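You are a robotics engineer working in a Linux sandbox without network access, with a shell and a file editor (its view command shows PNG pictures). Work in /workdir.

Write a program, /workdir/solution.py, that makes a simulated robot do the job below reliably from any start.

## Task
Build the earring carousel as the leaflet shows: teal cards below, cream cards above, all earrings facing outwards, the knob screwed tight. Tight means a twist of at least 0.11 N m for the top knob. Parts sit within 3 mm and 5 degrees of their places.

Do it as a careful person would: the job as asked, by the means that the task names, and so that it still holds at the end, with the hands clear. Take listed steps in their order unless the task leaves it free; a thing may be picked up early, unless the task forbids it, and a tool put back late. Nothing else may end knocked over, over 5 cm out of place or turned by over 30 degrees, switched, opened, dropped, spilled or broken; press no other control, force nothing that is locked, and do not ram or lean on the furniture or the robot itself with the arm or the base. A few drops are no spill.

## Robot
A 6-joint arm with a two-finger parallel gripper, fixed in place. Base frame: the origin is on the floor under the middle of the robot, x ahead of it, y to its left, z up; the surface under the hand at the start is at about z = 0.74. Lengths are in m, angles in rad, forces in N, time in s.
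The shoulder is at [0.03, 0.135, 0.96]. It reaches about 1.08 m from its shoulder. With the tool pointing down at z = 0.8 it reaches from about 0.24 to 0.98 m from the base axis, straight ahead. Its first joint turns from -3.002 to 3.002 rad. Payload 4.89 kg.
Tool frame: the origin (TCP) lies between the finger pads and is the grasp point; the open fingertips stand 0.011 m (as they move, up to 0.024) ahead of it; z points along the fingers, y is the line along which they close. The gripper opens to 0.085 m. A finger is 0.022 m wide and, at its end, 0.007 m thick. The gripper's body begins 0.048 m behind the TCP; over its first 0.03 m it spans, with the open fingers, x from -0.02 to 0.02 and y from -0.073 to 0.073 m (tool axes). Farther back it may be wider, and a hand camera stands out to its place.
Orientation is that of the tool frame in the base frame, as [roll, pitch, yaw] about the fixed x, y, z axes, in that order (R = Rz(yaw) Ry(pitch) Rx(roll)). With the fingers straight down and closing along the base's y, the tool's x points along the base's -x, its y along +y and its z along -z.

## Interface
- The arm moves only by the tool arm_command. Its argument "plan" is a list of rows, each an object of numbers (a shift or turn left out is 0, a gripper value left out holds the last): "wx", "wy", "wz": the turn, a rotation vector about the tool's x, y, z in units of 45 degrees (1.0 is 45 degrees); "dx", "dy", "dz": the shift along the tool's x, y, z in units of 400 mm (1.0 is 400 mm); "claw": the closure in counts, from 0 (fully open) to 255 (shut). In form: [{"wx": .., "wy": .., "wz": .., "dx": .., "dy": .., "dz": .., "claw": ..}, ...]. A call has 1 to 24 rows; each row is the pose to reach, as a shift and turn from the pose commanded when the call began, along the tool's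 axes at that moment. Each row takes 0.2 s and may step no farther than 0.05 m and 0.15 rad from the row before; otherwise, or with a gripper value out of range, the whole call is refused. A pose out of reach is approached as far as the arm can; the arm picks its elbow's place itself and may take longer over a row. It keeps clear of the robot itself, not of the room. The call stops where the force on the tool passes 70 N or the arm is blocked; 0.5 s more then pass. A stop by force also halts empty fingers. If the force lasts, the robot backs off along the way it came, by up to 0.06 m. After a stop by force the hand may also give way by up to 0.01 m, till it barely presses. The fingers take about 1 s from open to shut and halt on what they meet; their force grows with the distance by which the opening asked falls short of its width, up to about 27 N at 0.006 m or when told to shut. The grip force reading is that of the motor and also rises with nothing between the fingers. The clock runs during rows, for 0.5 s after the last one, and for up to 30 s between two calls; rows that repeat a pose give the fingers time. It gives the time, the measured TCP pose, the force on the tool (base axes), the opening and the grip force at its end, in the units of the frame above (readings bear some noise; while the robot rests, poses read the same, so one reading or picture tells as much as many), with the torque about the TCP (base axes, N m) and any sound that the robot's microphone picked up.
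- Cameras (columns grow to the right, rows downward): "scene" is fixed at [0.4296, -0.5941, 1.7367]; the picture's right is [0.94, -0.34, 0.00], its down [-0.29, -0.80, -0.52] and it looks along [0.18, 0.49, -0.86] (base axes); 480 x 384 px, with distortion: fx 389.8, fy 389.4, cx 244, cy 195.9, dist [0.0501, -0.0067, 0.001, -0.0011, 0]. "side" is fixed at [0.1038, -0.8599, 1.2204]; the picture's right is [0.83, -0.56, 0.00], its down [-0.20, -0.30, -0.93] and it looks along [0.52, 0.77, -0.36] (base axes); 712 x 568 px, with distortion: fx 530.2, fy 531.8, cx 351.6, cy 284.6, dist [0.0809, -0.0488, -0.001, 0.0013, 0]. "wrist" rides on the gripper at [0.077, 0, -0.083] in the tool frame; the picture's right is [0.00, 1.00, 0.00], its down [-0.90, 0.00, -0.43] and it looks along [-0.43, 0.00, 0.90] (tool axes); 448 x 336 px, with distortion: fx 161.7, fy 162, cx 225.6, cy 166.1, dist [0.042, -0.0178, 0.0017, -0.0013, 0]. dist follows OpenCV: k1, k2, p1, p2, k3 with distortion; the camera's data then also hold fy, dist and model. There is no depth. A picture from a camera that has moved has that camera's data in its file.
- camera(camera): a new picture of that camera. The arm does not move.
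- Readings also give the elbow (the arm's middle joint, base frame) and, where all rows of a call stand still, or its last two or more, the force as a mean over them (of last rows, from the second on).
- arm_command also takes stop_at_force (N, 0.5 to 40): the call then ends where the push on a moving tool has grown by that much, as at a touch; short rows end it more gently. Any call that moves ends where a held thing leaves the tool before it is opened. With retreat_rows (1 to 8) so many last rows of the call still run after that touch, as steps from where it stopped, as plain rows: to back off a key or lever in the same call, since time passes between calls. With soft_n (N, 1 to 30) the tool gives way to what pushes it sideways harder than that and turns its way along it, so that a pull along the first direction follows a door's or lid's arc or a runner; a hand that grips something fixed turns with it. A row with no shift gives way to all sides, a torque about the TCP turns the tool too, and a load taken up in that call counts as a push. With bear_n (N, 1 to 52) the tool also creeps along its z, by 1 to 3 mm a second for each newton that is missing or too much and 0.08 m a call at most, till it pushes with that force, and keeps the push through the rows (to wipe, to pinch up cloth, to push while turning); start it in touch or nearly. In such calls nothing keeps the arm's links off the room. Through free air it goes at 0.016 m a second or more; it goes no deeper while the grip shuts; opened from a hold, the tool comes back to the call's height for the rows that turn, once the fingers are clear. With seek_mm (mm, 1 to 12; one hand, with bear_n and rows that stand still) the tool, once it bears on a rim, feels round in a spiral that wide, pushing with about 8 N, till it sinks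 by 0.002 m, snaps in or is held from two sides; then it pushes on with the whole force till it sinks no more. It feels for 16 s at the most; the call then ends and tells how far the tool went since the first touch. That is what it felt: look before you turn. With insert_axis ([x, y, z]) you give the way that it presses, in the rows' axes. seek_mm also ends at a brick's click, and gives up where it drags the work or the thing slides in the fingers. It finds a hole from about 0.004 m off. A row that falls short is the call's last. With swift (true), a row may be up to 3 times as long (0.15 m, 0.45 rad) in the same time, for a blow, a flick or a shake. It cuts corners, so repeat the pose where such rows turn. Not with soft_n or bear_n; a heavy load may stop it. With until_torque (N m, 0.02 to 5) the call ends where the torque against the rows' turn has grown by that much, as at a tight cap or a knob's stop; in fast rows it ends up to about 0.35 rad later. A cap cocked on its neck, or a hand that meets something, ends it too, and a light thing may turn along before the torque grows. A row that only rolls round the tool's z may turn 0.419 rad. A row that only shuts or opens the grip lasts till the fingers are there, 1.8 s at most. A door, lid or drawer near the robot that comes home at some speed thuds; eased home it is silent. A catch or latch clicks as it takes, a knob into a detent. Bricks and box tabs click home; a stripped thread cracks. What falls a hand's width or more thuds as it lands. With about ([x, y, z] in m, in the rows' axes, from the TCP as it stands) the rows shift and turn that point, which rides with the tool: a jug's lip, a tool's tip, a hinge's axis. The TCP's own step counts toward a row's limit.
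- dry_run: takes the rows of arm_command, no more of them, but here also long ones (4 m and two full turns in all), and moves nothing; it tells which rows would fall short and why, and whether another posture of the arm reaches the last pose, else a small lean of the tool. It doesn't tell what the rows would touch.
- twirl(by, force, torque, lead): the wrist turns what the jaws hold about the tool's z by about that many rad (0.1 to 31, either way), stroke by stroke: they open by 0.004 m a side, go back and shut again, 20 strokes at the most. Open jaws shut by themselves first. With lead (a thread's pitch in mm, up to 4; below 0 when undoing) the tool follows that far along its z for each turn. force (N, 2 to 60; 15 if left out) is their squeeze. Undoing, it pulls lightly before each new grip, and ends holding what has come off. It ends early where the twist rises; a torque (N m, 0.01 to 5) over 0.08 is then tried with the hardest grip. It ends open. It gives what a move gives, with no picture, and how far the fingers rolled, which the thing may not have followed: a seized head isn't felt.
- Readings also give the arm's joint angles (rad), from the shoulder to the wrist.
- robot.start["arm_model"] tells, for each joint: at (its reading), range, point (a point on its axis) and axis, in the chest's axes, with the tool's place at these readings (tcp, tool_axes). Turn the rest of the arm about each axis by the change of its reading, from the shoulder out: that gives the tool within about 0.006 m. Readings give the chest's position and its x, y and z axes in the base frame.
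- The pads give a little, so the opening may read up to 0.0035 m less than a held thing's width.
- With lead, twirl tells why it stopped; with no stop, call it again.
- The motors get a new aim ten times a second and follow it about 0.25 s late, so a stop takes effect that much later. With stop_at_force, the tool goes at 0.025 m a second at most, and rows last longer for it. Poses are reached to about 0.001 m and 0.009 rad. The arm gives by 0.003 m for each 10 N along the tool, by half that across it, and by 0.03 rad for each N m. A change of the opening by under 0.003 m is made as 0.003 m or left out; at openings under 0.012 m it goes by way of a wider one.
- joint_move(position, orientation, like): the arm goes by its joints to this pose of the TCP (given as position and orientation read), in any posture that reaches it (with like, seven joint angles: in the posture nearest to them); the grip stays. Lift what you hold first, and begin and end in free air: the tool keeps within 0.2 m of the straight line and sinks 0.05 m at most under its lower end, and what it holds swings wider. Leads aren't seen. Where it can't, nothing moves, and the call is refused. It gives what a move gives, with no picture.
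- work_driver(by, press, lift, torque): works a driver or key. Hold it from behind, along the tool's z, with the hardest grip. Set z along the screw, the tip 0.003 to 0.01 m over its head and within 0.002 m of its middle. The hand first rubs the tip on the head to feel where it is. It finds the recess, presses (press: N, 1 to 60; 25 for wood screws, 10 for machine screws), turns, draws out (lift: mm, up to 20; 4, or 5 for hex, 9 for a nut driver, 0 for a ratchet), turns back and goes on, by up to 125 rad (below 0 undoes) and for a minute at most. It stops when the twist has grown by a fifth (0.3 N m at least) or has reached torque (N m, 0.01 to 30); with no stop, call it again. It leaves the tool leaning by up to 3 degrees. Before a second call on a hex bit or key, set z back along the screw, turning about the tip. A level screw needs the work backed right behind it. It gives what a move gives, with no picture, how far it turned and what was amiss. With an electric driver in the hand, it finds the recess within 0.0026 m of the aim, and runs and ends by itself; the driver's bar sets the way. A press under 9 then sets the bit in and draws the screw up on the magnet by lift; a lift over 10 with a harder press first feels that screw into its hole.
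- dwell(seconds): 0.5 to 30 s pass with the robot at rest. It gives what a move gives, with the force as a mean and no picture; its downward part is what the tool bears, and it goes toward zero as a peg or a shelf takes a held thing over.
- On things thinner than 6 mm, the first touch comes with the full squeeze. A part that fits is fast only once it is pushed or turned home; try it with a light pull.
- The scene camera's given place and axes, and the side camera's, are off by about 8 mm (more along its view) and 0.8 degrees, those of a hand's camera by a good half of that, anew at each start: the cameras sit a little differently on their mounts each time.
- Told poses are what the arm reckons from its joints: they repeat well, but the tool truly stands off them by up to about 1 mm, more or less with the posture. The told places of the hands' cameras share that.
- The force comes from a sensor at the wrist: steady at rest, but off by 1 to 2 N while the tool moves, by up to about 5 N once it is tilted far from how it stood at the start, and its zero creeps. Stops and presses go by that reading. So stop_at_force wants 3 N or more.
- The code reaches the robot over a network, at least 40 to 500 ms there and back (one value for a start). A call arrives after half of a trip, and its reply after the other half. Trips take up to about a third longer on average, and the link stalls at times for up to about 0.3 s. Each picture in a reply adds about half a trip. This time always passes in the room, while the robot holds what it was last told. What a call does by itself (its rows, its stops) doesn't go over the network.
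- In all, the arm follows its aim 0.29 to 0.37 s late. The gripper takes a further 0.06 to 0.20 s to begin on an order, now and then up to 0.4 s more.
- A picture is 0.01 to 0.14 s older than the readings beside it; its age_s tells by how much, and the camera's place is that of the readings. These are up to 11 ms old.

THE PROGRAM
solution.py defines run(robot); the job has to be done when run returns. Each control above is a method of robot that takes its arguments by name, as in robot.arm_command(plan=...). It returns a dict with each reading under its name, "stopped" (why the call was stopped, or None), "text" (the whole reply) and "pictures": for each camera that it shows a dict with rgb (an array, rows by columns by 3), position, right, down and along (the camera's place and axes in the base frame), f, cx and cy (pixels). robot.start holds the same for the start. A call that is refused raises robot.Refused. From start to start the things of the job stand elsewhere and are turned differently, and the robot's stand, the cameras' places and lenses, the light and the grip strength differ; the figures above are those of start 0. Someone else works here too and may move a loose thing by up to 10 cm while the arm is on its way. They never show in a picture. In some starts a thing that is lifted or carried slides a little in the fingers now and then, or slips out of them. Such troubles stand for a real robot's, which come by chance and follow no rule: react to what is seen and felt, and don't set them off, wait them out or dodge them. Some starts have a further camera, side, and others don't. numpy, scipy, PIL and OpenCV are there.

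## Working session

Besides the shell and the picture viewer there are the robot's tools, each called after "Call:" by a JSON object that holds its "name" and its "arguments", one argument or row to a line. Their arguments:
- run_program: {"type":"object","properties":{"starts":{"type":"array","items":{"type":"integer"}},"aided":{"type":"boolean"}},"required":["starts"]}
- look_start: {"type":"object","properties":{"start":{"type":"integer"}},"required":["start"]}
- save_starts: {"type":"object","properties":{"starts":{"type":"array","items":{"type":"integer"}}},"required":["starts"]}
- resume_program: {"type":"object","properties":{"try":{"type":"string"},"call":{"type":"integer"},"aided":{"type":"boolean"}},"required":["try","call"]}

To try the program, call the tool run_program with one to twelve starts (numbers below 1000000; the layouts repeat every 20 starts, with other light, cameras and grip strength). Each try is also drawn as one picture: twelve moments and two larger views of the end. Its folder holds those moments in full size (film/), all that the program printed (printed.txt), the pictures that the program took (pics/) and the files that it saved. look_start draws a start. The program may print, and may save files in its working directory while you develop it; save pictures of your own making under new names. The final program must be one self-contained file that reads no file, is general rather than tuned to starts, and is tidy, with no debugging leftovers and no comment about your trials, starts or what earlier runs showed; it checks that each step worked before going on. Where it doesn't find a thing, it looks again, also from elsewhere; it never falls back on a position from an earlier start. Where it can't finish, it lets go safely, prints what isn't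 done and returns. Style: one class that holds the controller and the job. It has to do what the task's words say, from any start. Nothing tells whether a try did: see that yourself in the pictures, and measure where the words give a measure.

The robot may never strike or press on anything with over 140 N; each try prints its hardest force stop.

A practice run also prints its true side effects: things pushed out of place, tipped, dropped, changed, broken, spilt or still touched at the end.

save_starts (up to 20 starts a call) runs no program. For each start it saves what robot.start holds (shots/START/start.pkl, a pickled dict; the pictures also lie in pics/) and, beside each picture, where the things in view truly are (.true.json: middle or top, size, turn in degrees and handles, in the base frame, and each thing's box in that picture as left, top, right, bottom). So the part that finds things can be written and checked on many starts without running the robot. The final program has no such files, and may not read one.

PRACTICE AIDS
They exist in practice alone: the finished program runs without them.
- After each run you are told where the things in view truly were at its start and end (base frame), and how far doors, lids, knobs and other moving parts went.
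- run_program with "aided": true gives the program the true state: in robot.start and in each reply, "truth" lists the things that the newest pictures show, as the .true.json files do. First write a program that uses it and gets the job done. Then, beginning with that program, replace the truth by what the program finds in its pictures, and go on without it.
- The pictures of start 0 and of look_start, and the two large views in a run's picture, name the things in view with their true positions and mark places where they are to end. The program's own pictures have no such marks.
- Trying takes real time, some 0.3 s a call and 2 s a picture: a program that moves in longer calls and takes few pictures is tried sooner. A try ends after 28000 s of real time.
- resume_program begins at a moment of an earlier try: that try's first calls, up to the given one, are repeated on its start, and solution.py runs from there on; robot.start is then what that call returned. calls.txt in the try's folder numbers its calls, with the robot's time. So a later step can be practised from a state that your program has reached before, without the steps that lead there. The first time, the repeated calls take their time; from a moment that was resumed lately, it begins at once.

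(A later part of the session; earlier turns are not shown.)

Call:
{"name": "run_program", "arguments": {
  "starts": [0,1],
  "aided": true
}}

```text
start 0: the program ran to its end; ended at 461 s after 203 calls; force stops 0; side effects: none; picture: runs/012_start0/film.png
truly, at the start (base frame, m): carousel foot middle [0.538, -0.06, 0.842], turned 79.0 degrees; bearing ring middle [0.797, 0.428, 0.745], turned 68.0 degrees; spacer tube middle [0.786, 0.105, 0.767], turned -164.0 degrees; large tier middle [0.469, 0.152, 0.76], turned -132.0 degrees; earring card middle [0.718, 0.209, 0.782], turned -94.0 degrees; earring card middle [0.705, 0.005, 0.782], turned -94.0 degrees; earring card middle [0.807, -0.246, 0.782], turned -87.0 degrees; earring card middle [0.81, -0.313, 0.782], turned -87.0 degrees; small tier middle [0.49, -0.281, 0.775], turned -128.0 degrees; earring card middle [0.713, 0.141, 0.782], turned -94.0 degrees; earring card middle [0.7, -0.063, 0.782], turned -94.0 degrees; earring card middle [0.803, -0.178, 0.782], turned -87.0 degrees; earring card middle [0.817, -0.449, 0.782], turned -87.0 degrees; top knob middle [0.694, -0.358, 0.749], turned 153.0 degrees; earring card middle [0.709, 0.073, 0.782], turned -94.0 degrees; card rack middle [0.711, 0.073, 0.751], turned -94.0 degrees
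truly, at the end (base frame, m): carousel foot middle [0.538, -0.059, 0.842], turned 79.0 degrees; bearing ring middle [0.539, -0.06, 0.761], turned -23.0 degrees; spacer tube middle [0.786, 0.105, 0.767], turned -164.0 degrees; large tier middle [0.501, 0.073, 0.76], turned 103.0 degrees; earring card middle [0.718, 0.209, 0.782], turned -94.0 degrees; earring card middle [0.705, 0.005, 0.782], turned -94.0 degrees; earring card middle [0.807, -0.246, 0.782], turned -87.0 degrees; earring card middle [0.81, -0.313, 0.782], turned -87.0 degrees; small tier middle [0.49, -0.281, 0.775], turned -128.0 degrees; earring card middle [0.713, 0.141, 0.782], turned -94.0 degrees; earring card middle [0.7, -0.063, 0.782], turned -94.0 degrees; earring card middle [0.803, -0.178, 0.782], turned -87.0 degrees; earring card middle [0.817, -0.449, 0.782], turned -87.0 degrees; top knob middle [0.694, -0.358, 0.749], turned 153.0 degrees
Setback at the large tier: the arm stopped in row 5: the held thing left the tool; the commanded pose is now the measured one.
Setback at the large tier: the large tier is nowhere to be seen.
Setback at the large tier: the large tier is nowhere to be seen.
Setback at the large tier: the large tier is nowhere to be seen.
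Setback at the large tier: the large tier is nowhere to be seen.
Not done: the large tier, teal card 1, teal card 2, teal card 3, teal card 4, the spacer, the small tier, the knob, cream card 1, cream card 2, cream card 3, cream card 4

start 1: the program ran to its end; ended at 439 s after 195 calls; force stops 0; side effects: none; picture: runs/012_start1/film.png
truly, at the start (base frame, m): carousel foot middle [0.522, -0.202, 0.842], turned 178.0 degrees; bearing ring middle [0.617, 0.223, 0.745], turned 160.0 degrees; spacer tube middle [0.598, 0.156, 0.767], turned -3.0 degrees; large tier middle [0.545, 0.011, 0.76], turned 19.0 degrees; earring card middle [0.684, 0.153, 0.782], turned -89.0 degrees; earring card middle [0.688, -0.051, 0.782], turned -89.0 degrees; earring card middle [0.743, -0.382, 0.782], turned -90.0 degrees; earring card middle [0.743, -0.45, 0.782], turned -90.0 degrees; small tier middle [0.613, -0.374, 0.775], turned -78.0 degrees; earring card middle [0.685, 0.085, 0.782], turned -89.0 degrees; earring card middle [0.69, -0.119, 0.782], turned -89.0 degrees; earring card middle [0.743, -0.314, 0.782], turned -90.0 degrees; earring card middle [0.743, -0.586, 0.782], turned -90.0 degrees; top knob middle [0.594, -0.634, 0.749], turned 8.0 degrees; earring card middle [0.687, 0.017, 0.782], turned -89.0 degrees; card rack middle [0.689, 0.017, 0.751], turned -89.0 degrees
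truly, at the end (base frame, m): carousel foot middle [0.522, -0.202, 0.842], turned 178.0 degrees; bearing ring middle [0.522, -0.201, 0.761], turned 139.0 degrees; spacer tube middle [0.522, -0.201, 0.834], turned -23.0 degrees; large tier middle [0.522, -0.202, 0.786], turned 0.0 degrees; earring card middle [0.462, -0.201, 0.806], turned -90.0 degrees; earring card middle [0.522, -0.262, 0.806], turned 0.0 degrees; earring card middle [0.582, -0.203, 0.806], turned 90.0 degrees; earring card middle [0.523, -0.141, 0.806], turned 180.0 degrees; small tier middle [0.522, -0.202, 0.896], turned -90.0 degrees; earring card middle [0.685, 0.085, 0.782], turned -89.0 degrees; earring card middle [0.689, -0.119, 0.782], turned -89.0 degrees; earring card middle [0.743, -0.314, 0.782], turned -90.0 degrees; earring card middle [0.743, -0.586, 0.782], turned -90.0 degrees; top knob middle [0.594, -0.634, 0.749], turned 8.0 degrees; earring card middle [0.743, -0.518, 0.782], turned -90.0 degrees; card rack middle [0.745, -0.45, 0.751], turned -90.0 degrees
The ring could not be seen in its place.
Setback at the knob: the knob is not where it was.
Setback at the knob: the knob is not where it was.
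Setback at the knob: the knob is not where it was.
Setback at the knob: the knob is not where it was.
Setback at the knob: the knob is not where it was.
Not done: the knob, cream card 1, cream card 2, cream card 3, cream card 4
```

```bash
cd /workdir && ls && cat src/a_geom.py src/b_vision.py
```

```text
__pycache__
base.py
calls.py
dev_dry.py
dev_geo.py
dev_survey.py
dev_wrap.py
e1.py
e2.py
e3.py
e4.py
ed.py
final.py
geo0.py
mk.sh
off.py
pics
runs
shots
show.py
solution.py
src
start0
t1.py
t2.py
t_map.py
t_seg.py
tl.py
v
vv.py
"""Builds the earring carousel: ring, large tier, teal cards, spacer, small tier, knob, cream cards.

Every part is a set of convex prisms. The same models serve to measure the parts in the hand camera's
pictures, to plan grips and paths that touch nothing, and to check each step. Poses are 4 x 4 matrices.
A part's origin is the middle of its underside, and a card's earrings face along its x axis.
"""
from functools import lru_cache
from itertools import product
from types import SimpleNamespace

import cv2
import numpy as np
from scipy import ndimage
from scipy.spatial import ConvexHull, cKDTree
from scipy.spatial.transform import Rotation

MM = 0.001
DEG = np.pi / 180
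QUARTER = np.pi / 2
DOWN = np.diag([-1.0, 1.0, -1.0, 1.0])


# ------------------------------------------------------------------------------------------------ poses

def shift(x=0.0, y=0.0, z=0.0):
    pose = np.eye(4)
    pose[:3, 3] = x, y, z
    return pose


def turn(x=0.0, y=0.0, z=0.0):
    """The pose that turns by this rotation vector."""
    pose = np.eye(4)
    pose[:3, :3] = cv2.Rodrigues(np.array([x, y, z], float))[0]
    return pose


def nudge(step):
    """The pose for a six-vector of shift and rotation vector."""
    return shift(*step[:3]) @ turn(*step[3:])


def inverse(pose):
    return np.linalg.inv(pose)


def step_between(a, b):
    """The six-vector that leads from pose a to pose b, along a's axes."""
    delta = inverse(a) @ b
    return np.r_[delta[:3, 3], Rotation.from_matrix(delta[:3, :3]).as_rotvec()]


def apply(pose, points):
    return np.asarray(points) @ pose[:3, :3].T + pose[:3, 3]


def unit(vectors):
    return vectors / (np.linalg.norm(vectors, axis=-1, keepdims=True) + 1e-12)


def wrap(angle, period=2 * np.pi):
    return (angle + period / 2) % period - period / 2


def heading(pose):
    return np.arctan2(pose[1, 0], pose[0, 0])


def apart(a, b, axes=2):
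    """The level distance between two poses, or with three axes the whole distance."""
    return np.linalg.norm(a[:axes, 3] - b[:axes, 3])


def centred(pose):
    """A part's pose in the tool frame once the pads have brought its axis midway between them."""
    upright = turn(*np.cross(pose[:3, 2], unit(pose[:3, 2] * [1, 0, 1])))
    return shift(*pose[:3, 3] * [1, 0, 1]) @ upright @ shift(*-pose[:3, 3]) @ pose


def hand_at(point, yaw, tilt=0.0):
    """The tool at a point, fingers down. Yaw 0 has the camera towards -x; a positive tilt lowers the camera."""
    return shift(*point) @ turn(z=yaw) @ turn(y=-tilt) @ DOWN


# ------------------------------------------------------------------------------------------------ shapes, sizes in mm

def prism(outline, bottom, top):
    """Corners of an upright prism: first those of the bottom face, then those of the top face."""
    outline = np.asarray(outline, float)
    return np.vstack([np.c_[outline, np.full(len(outline), z)] for z in (bottom, top)]) * MM


def cylinder(radius, bottom, top):
    angles = np.linspace(0, 2 * np.pi, 64 if radius > 50 else 24, endpoint=False)
    return prism(radius * np.c_[np.cos(angles), np.sin(angles)], bottom, top)


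def block(x0, x1, y0, y1, bottom, top):
    return prism([(x0, y0), (x1, y0), (x1, y1), (x0, y1)], bottom, top)


def skin(corners, gap):
    """Points on a prism's surface, about gap apart."""
    def between(a, b):
        count = int(np.linalg.norm(b - a, axis=1).max() / gap) + 2
        return (a + np.linspace(0, 1, count)[:, None, None] * (b - a)).reshape(-1, 3)

    low, high = (between(face, np.roll(face, 1, axis=0)) for face in np.split(corners, 2))
    points = np.vstack([corners, low, high, between(low, high),
                        between(low, low.mean(axis=0)), between(high, high.mean(axis=0))])
    return points[np.unique(np.round(points / gap), axis=0, return_index=True)[1]]


def solid(corners, material=None, gap=4 * MM):
    """A convex prism. Its outline is looked for in pictures only if it has a material."""
    centre = corners.mean(axis=0)
    return SimpleNamespace(corners=corners, material=material, skin=skin(corners, gap), centre=centre,
                           radius=np.linalg.norm(corners - centre, axis=1).max(),
                           planes=np.unique(ConvexHull(corners).equations.round(6), axis=0))


def shape(solids, hollows=(), **sizes):
    """A rigid model: its solids, and the rims of the dark holes and slots in its upper faces."""
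    points = np.vstack([part.skin for part in solids])
    centre = (points.min(axis=0) + points.max(axis=0)) / 2
    return SimpleNamespace(solids=solids, hollows=list(hollows), skin=points, centre=centre,
                           extent=np.linalg.norm(points - centre, axis=1).max(), **sizes)


def tier_shape(radius, orbit, height):
    quarters = [turn(z=k * QUARTER) for k in range(4)]
    pockets = [solid(apply(q, block(orbit - 6, orbit + 6, -30, 30, 6, 21)), "walnut") for q in quarters]
    slots = [apply(q, block(orbit - 2.8, orbit + 2.8, -27.1, 27.1, 21, 21)) for q in quarters]
    return shape([solid(cylinder(radius, 0, 6), "walnut"), solid(cylinder(16, 6, height), "walnut")] + pockets,
                 slots + [cylinder(5.5, height, height)], radius=radius * MM, height=height * MM, width=32.8 * MM,
                 hold=(height - 25) * MM, seats=[q @ shift(orbit * MM, 0, 6 * MM) for q in quarters])


def rack_shape():
    places = [68 * k for k in range(-2, 3)]
    return shape([solid(block(-25, 25, -170, 170, 0, 7.5), "oak")]
                 + [solid(block(-6, 6, y - 30, y + 30, 8, 23)) for y in places],
                 radius=25 * MM, height=23 * MM, seats=[shift(0, y * MM, 8 * MM) for y in places])


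def card_shape(colour):
    return shape([solid(block(-1, 1, -26, 26, 0, 68), colour)], radius=26 * MM, height=68 * MM, width=2 * MM,
                 hold=54 * MM)


def round_shape(radius, height, material, hold, bore=None):
    return shape([solid(cylinder(radius, 0, height), material)], [cylinder(bore, height, height)] if bore else [],
                 radius=radius * MM, height=height * MM, width=(2 * radius + 0.8) * MM, hold=hold * MM)


SHAPES = {
    "foot": shape([solid(cylinder(69.2, 0, 15.5), "black"), solid(cylinder(5, 16, 191)), solid(cylinder(3, 191, 203))],
                  radius=70 * MM, height=203 * MM),
    "ring": round_shape(16, 10, "brass", hold=2, bore=5.5),
    "large tier": tier_shape(75, 58, 40),
    "spacer": round_shape(11, 55, "walnut", hold=30, bore=5.5),
    "small tier": tier_shape(58, 40, 70),
    "knob": round_shape(12.4, 18, "brass", hold=4),
    "rack": rack_shape(),
    "teal card": card_shape("teal"),
    "cream card": card_shape("cream"),
    "other card": card_shape(None),
}
SEAT_HEIGHT = {"ring": 16 * MM, "large tier": 26 * MM, "spacer": 66 * MM, "small tier": 121 * MM, "knob": 191 * MM}
STUD_LENGTH = 12 * MM
SLOT_DEPTH = 15 * MM
FULL_OPENING = 85 * MM


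def make(name, pose, base=None):
    """A thing in the world. Its base is the thing that it stands on or in, or None on the table."""
    return SimpleNamespace(name=name, model=SHAPES[name], pose=pose, base=base, lost=False)


def overlap(a, b):
    """Whether the middle of either of two upright things lies over the other's base, or nearly."""
    def outside(inner, outer):
        planes = outer.model.solids[0].planes
        return (planes[np.abs(planes[:, 2]) < 0.5] @ inverse(outer.pose) @ inner.pose[:, 3]).max()

    return min(outside(a, b), outside(b, a)) < 10 * MM


def fingertip(opening):
    """How far the fingertips stand ahead of the TCP: they swing forward as they close."""
    return np.sqrt((57.5 * MM) ** 2 - (opening / 2 - 5.5 * MM) ** 2) - 33 * MM


@lru_cache(maxsize=None)
def hand_shape(opening):
    """The gripper in the tool frame, at an opening given in mm."""
    def across(outline, half_width):
        return prism(outline, -half_width, half_width)[:, [2, 0, 1]]

    def along(outline, half_width):
        return prism(outline, -half_width, half_width)[:, [0, 2, 1]]

    half, tip = opening / 2, fingertip(opening * MM) / MM
    knuckle = np.array([62 + 7 * (opening / 85) ** 0.5 + 1, -62 - 28 * opening / 85])
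    pads, backs, links = [], [], []
    for side in (np.array([1, 1]), np.array([-1, 1])):
        pad = [(half, tip), (half + 7, tip), (half + 7, tip - 37.5), (half, tip - 37.5)]
        back = [(half + 7, tip - 6), (half + 14, tip - 7), (half + 14, tip - 40), (half + 7, tip - 40)]
        link = [(half + 1, tip - 38), (half + 30, tip - 42), knuckle + (5 * opening / 85, 4),
                knuckle - (6, 6), (30, -92), (7, -80)]
        pads.append(solid(across(np.array(pad) * side, 11), "black"))
        backs.append(solid(across(np.array(back) * side, 8)))
        links.append(solid(across(np.array(link) * side, 18), gap=8 * MM))
    palm = solid(across([(-20, -48), (20, -48), (43, -83), (38, -105), (-38, -105), (-43, -83)], 18), gap=8 * MM)
    rear = [solid(corners, gap=8 * MM) for corners in (
        cylinder(39, -190, -104),
        block(-56, -30, -17, 17, -123, -85),
        along([(77, -118), (100, -107), (90, -84), (63, -97)], 14),
        along([(36, -130), (72, -114), (68, -104), (36, -119)], 6))]
    return shape(pads + backs + links + [palm], fingers=np.vstack([s.skin for s in pads + backs]),
                 body=np.vstack([s.skin for s in links + [palm] + rear]))


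# ------------------------------------------------------------------------------------------------ pictures

TABLE_COLOUR = np.array([128.0, 144.0, 162.0])
CREAM = unit(np.array([1.0, 0.94, 0.8]))
# For each material a measure of colour that rises where the material ends, and the least rise per pixel at an edge.
CONTRAST = {
    "walnut": (lambda c: c @ [-0.5, 0.0, 1.0], 8),
    "oak": (lambda c: c @ [-0.7, 0.0, 1.0], 8),
    "brass": (lambda c: c @ [-1.0, 0.0, 1.0], 8),
    "black": (lambda c: c @ [0.2, 0.4, 0.4], 8),
    "hollow": (lambda c: c @ [0.8, 0.4, 0.0], 5),
    "teal": (lambda c: c @ [1.0, -0.5, -0.4], 5),
    "cream": (lambda c: np.linalg.norm(c - (c @ CREAM)[..., None] * CREAM, axis=-1), 4),
}
# Each material's log(red / green), log(green / blue) and log brightness, and how much these vary.
TONES = {
    "black": ((0.04, 0.01, 4.15), (0.05, 0.05, 0.35)),
    "walnut": ((0.27, 0.18, 4.1), (0.07, 0.12, 0.35)),
    "oak": ((0.19, 0.27, 4.65), (0.06, 0.1, 0.3)),
    "brass": ((0.15, 0.55, 4.7), (0.14, 0.25, 0.5)),
    "teal": ((-0.42, 0.06, 4.4), (0.2, 0.1, 0.4)),
    "cream": ((0.09, 0.1, 4.8), (0.06, 0.08, 0.4)),
}


def likeness(colours, material):
    """How much these colours look like a material, from 0 to 1."""
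    if len(colours) == 0:
        return 0.0
    red, green, blue = np.log(np.maximum(np.median(colours, axis=0), 0) + 10)
    mean, spread = TONES[material]
    distance = np.sum((np.subtract([red - green, green - blue, (red + green + blue) / 3], mean) / spread) ** 2)
    return 1 / (1 + (distance / 7) ** 2)


def pinhole(picture):
    """The picture without its lens distortion."""
    lens = np.array([[picture["f"], 0, picture["cx"]], [0, picture.get("fy", picture["f"]), picture["cy"]], [0, 0, 1]])
    rgb = np.asarray(picture["rgb"], np.float32)
    maps = cv2.initUndistortRectifyMap(lens, np.array(picture.get("dist", np.zeros(5)), float), None, lens,
                                       rgb.shape[1::-1], cv2.CV_32FC1)
    valid = (maps[0] >= 0) & (maps[0] <= rgb.shape[1] - 1) & (maps[1] >= 0) & (maps[1] <= rgb.shape[0] - 1)
    return SimpleNamespace(rgb=cv2.remap(rgb, *maps, cv2.INTER_LANCZOS4, borderMode=cv2.BORDER_REPLICATE),
                           focal=lens.diagonal()[:2], centre=lens[:2, 2], valid=valid)


def project(view, points):
    """Pixels of points that are given in the camera's frame."""
    return points[..., :2] / np.maximum(points[..., 2:], 5 * MM) * view.focal + view.centre


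def pick_pixels(mask, pixels):
    """The mask's values at these pixels; false outside the picture."""
    cells = np.round(pixels).astype(int)
    within = (cells >= 0).all(axis=-1) & (cells < mask.shape[::-1]).all(axis=-1)
    cells[~within] = 0
    return within & mask[cells[..., 1], cells[..., 0]]


def colours_at(view, pixels):
    """Colours at a two-dimensional array of pixels."""
    pixels = pixels.astype(np.float32)
    return cv2.remap(view.rgb, pixels[..., 0], pixels[..., 1], cv2.INTER_CUBIC, borderMode=cv2.BORDER_REPLICATE)


def cover(view, model, pose):
    """The pixels that a model covers, its pose given in the camera's frame."""
    mask = np.zeros(view.valid.shape, np.uint8)
    for part in model.solids:
        points = apply(pose, part.corners)
        if points[:, 2].max() > 20 * MM:
            cv2.fillConvexPoly(mask, cv2.convexHull(np.round(project(view, points)).astype(np.int32)), 1)
    return mask > 0


def hidden(part, eye, points, margin, behind=False):
    """Which lines of sight pass through a solid before their point, or with behind anywhere. All in its frame."""
    rays = points - eye
    hit = np.linalg.norm(np.cross(unit(rays), part.centre - eye), axis=1) < part.radius + margin
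    if hit.any():
        slope = rays[hit] @ part.planes[:, :3].T
        slope[np.abs(slope) < 1e-9] = 1e-9
        reach = (margin - part.planes[:, :3] @ eye - part.planes[:, 3]) / slope
        enter, leave = np.where(slope < 0, reach, 0).max(axis=1), np.where(slope > 0, reach, np.inf).min(axis=1)
        hit[hit] = (enter < leave) & (behind | (enter < 1))
    return hit


def cut_near(corners, pose):
    """The corners of what is left of a prism in front of the camera."""
    depth = apply(pose, corners)[:, 2] - 20 * MM
    low, high = np.split(np.arange(len(corners)), 2)
    start, end = np.r_[low, high, low], np.r_[np.roll(low, 1), np.roll(high, 1), high]
    start, end = (ends[depth[start] * depth[end] < 0] for ends in (start, end))
    share = depth[start] / (depth[start] - depth[end])
    return np.vstack([corners[depth >= 0], corners[start] + share[:, None] * (corners[end] - corners[start])])


def outline(view, corners, pose):
    """Points along the outline of a convex body as the camera sees it, and their outward normals in the picture."""
    pixels = project(view, apply(pose, corners))
    start = cv2.convexHull(pixels.astype(np.float32), returnPoints=False)[:, 0]
    end = np.roll(start, -1)
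    sides = pixels[end] - pixels[start]
    lengths = np.linalg.norm(sides, axis=1)
    counts = np.where(lengths > 1.0, np.clip(np.round(lengths / 2.5), 1, 40), 0).astype(int)
    side = np.repeat(np.arange(len(start)), counts)
    share = (np.arange(len(side)) - np.repeat(np.cumsum(counts) - counts, counts) + 0.5) / counts[side]
    points = corners[start[side]] + share[:, None] * (corners[end[side]] - corners[start[side]])
    return points, unit(sides[side] @ np.array([[0.0, -1.0], [1.0, 0.0]]))


def unhidden(points, eye, pose, others, margin, material=None):
    """Which points of a model no other model hides, nor backs with the same material. Points and eye in its frame."""
    keep = np.ones(len(points), bool)
    for other, place in others:
        into = inverse(place) @ pose
        there, seen_from = apply(into, points), apply(into, eye)
        lifted = there + 1.5 * margin * unit(seen_from - there)
        for part in other.solids:
            keep &= ~hidden(part, seen_from, lifted, margin, behind=material is not None and part.material == material)
    return keep


def visible_edges(view, model, pose, others, hollows=True):
    """The edges of a model that should show in a view, as (points, normals, material).

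    others lists (model, pose) of what may hide them. Poses are in the camera's frame.
    """
    eye = inverse(pose)[:3, 3]
    pieces = [(part.corners, part.material, part) for part in model.solids if part.material]
    if hollows:
        pieces += [(rim, "hollow", None) for rim in model.hollows if unit(eye - rim[0])[2] > 0.25]
    edges = []
    for corners, material, owner in pieces:
        corners = cut_near(corners, pose)
        if len(corners) < 4:
            continue
        points, normals = outline(view, corners, pose)
        pixels = project(view, apply(pose, points))
        keep = pick_pixels(view.valid, pixels + 5 * normals) & pick_pixels(view.valid, pixels - 5 * normals)
        if not keep.any():
            continue
        margin = 1.3 * np.linalg.norm(points.mean(axis=0) - eye) / view.focal[0]
        for part in model.solids:
            if part is not owner and (owner is not None or part.corners[:, 2].max() > corners[0, 2] + MM):
                keep &= ~hidden(part, eye, points, margin, behind=owner is not None)
        keep[keep] = unhidden(points[keep], eye, pose, others, margin, material)
        if keep.any():
            edges.append((points[keep], normals[keep], material))
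    return edges


def visible_surface(view, model, pose, others):
    """The pixels of points on a model's first solid that show in a view, away from the solid's outline."""
    base = model.solids[0]
    points = base.centre + 0.8 * (base.skin[::1 + len(base.skin) // 200] - base.centre)
    points = points[(apply(pose, points)[:, 2] > 15 * MM) & pick_pixels(view.valid, project(view, apply(pose, points)))]
    points = points[unhidden(points, inverse(pose)[:3, 3], pose, others, 2 * MM)]
    return project(view, apply(pose, points))


def find_edges(view, pixels, normals, material, reach):
    """How far along its normal each edge point truly lies, in pixels, and whether an edge was found there."""
    measure, least = CONTRAST[material]
    offsets = np.arange(-reach - 1.0, reach + 1.01, 0.25)
    line = pixels[:, None] + offsets[None, :, None] * normals[:, None]
    aside = 0.6 * normals[:, None, ::-1] * [1, -1]
    profile = measure((colours_at(view, line + aside) + colours_at(view, line - aside)) / 2)
    rise = 4 * ndimage.gaussian_filter1d(profile, 2.0, axis=1, order=1)[:, 3:-3]
    peak = np.clip(rise.argmax(axis=1), 1, rise.shape[1] - 2)
    before, top, after = (rise[np.arange(len(peak)), peak + k] for k in (-1, 0, 1))
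    fraction = np.clip(0.5 * (before - after) / np.minimum(before - 2 * top + after, -1e-6), -1, 1)
    return offsets[peak + 3] + 0.25 * fraction, (top >= np.maximum(before, after)) & (top > least)


def align(sights, spread, reaches):
    """Fits parameters so that models' edges meet those in the pictures.

    A sight is (view, model, place, others): place(parameters) is the model's pose in the camera's frame.
    spread is how far each parameter may plausibly be from zero. Glare and blur make all edges of a material seem
    to lie a little farther in or out, so that is fitted along. Returns the parameters, the number of edge points
    that were confirmed and the number that should have been.
    """
    count = len(spread)
    values, firmness = np.zeros(count), np.r_[spread, np.full(len(CONTRAST), 0.5)] ** -2
    for reach in reaches:
        rows, misses, expected = [np.zeros((0, len(firmness)))], [np.zeros(0)], 0
        for view, model, place, others in sights:
            pose = place(values)
            varied = [place(values + 1e-5 * change) for change in np.eye(count)]
            for points, normals, material in visible_edges(view, model, pose, others, hollows=reach <= 3):
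                pixels = project(view, apply(pose, points))
                miss, found = find_edges(view, pixels, normals, material, reach)
                slopes = [((project(view, apply(p, points)) - pixels) * normals).sum(axis=1) / 1e-5 for p in varied]
                rows.append(np.transpose(slopes + [np.full(len(miss), m == material) for m in CONTRAST])[found])
                misses.append(miss[found])
                expected += len(miss)
        rows, misses = np.vstack(rows), np.concatenate(misses)
        change = np.zeros(len(firmness))
        for scale in np.geomspace(reach, max(0.35, reach / 6), 5):
            weights = 1 / (1 + ((misses - rows @ change) / scale) ** 2) / 0.5 ** 2
            change = np.linalg.solve(rows.T * weights @ rows + np.diag(firmness),
                                     rows.T * weights @ misses - np.r_[values, np.zeros(len(CONTRAST))] * firmness)
        values = values + change[:count]
    return values, np.sum(np.abs(misses) < 0.9), expected


def bare_table(rgb, usable):
    """The pixels that show the bare table, and its colour: it is the bluest of the large even regions."""
    smooth = cv2.GaussianBlur(np.log(np.maximum(rgb, 0) + 12), (0, 0), 1.3)
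    slope = np.sqrt(sum(cv2.Sobel(smooth, cv2.CV_32F, *d, scale=1 / 8) ** 2 for d in ((1, 0), (0, 1))).sum(axis=2))
    regions, count = ndimage.label(ndimage.binary_opening((slope < 0.035) & usable, iterations=2))
    sizes = np.bincount(regions.ravel(), minlength=count + 1)
    tones = {k: np.median(smooth[regions == k], axis=0) for k in range(1, count + 1) if sizes[k] > 60}
    large = [k for k in tones if sizes[k] > 4000]
    if not large:
        return np.zeros_like(usable), None
    main = max(large, key=lambda k: tones[k] @ [-1, 0, 1] + 0.05 * np.log(sizes[k]))

    def alike(change):
        bright = change.mean(axis=-1)
        return ((change @ [1, 0, -1] < 0.11) & (np.abs(change @ [1, -2, 1]) < 0.16) & (change @ [1, 0, -1] > -0.3)
                & (bright > -0.42) & (bright < 0.3))

    core = np.isin(regions, [k for k in tones if alike(tones[k] - tones[main])])
    weight = cv2.GaussianBlur(core.astype(np.float32), (0, 0), 5)[..., None]
    nearby = (cv2.GaussianBlur(smooth * core[..., None], (0, 0), 5) + 1e-3 * tones[main]) / (weight + 1e-3)
    sharp = cv2.GaussianBlur(np.log(np.maximum(rgb, 0) + 12), (0, 0), 0.8)
    table = ndimage.binary_opening(usable & alike(sharp - nearby))
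    return ndimage.binary_propagation(core & table, mask=table), np.exp(tones[main]) - 12


# ------------------------------------------------------------------------------------------------ maps of the table

CELL = 4 * MM
MAP_CORNER = np.array([-0.3, -1.3])
MAP_SIZE = (425, 650)
MAP_POINTS = MAP_CORNER + CELL * np.stack(np.indices(MAP_SIZE), axis=-1)


def cells_of(points):
    """The map's cells under these points, as an index."""
    cells = np.clip(np.round((points[..., :2] - MAP_CORNER) / CELL), 0, np.subtract(MAP_SIZE, 1)).astype(int)
    return cells[..., 0], cells[..., 1]


def onto_map(view, camera, mask, height):
    """A mask of a picture, cast onto the level plane at a height."""
    lens = np.array([[view.focal[0], 0, view.centre[0]], [0, view.focal[1], view.centre[1]], [0, 0, 1]])
    plane = np.array([[0, CELL, MAP_CORNER[0]], [CELL, 0, MAP_CORNER[1]], [0, 0, height], [0, 0, 1]])
    return cv2.warpPerspective(mask.astype(np.float32), lens @ inverse(camera)[:3] @ plane, MAP_SIZE[::-1],
                               flags=cv2.INTER_LINEAR | cv2.WARP_INVERSE_MAP) > 0.5


def footprint_peaks(taken, model, yaws, count):
    """The places and yaws at which a model's underside best matches the taken cells, with free cells around."""
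    base = model.solids[0].corners
    half = int(np.linalg.norm(base, axis=1).max() / CELL) + 6
    scores = []
    for yaw in yaws:
        inner = np.zeros((2 * half + 1,) * 2, np.uint8)
        rim = (apply(turn(z=yaw), base)[:, 1::-1] / CELL + half) * 16
        cv2.fillConvexPoly(inner, cv2.convexHull(rim.astype(np.int32)), 1, shift=4)
        gap = ndimage.distance_transform_edt(1 - inner)
        core, around = ndimage.binary_erosion(inner), (gap > 1.5) & (gap < 4.5)
        scores.append(cv2.filter2D(taken.astype(np.float32), -1, core / core.sum() - around / around.sum()))
    best = np.max(scores, axis=0)
    peaks = []
    while len(peaks) < count and best.max() > 0.3:
        cell = np.unravel_index(best.argmax(), MAP_SIZE)
        peaks.append((MAP_POINTS[cell], yaws[np.argmax([score[cell] for score in scores])]))
        best[np.linalg.norm(MAP_POINTS - MAP_POINTS[cell], axis=-1) < max(half * CELL * 0.6, 30 * MM)] = 0
    return peaks
```

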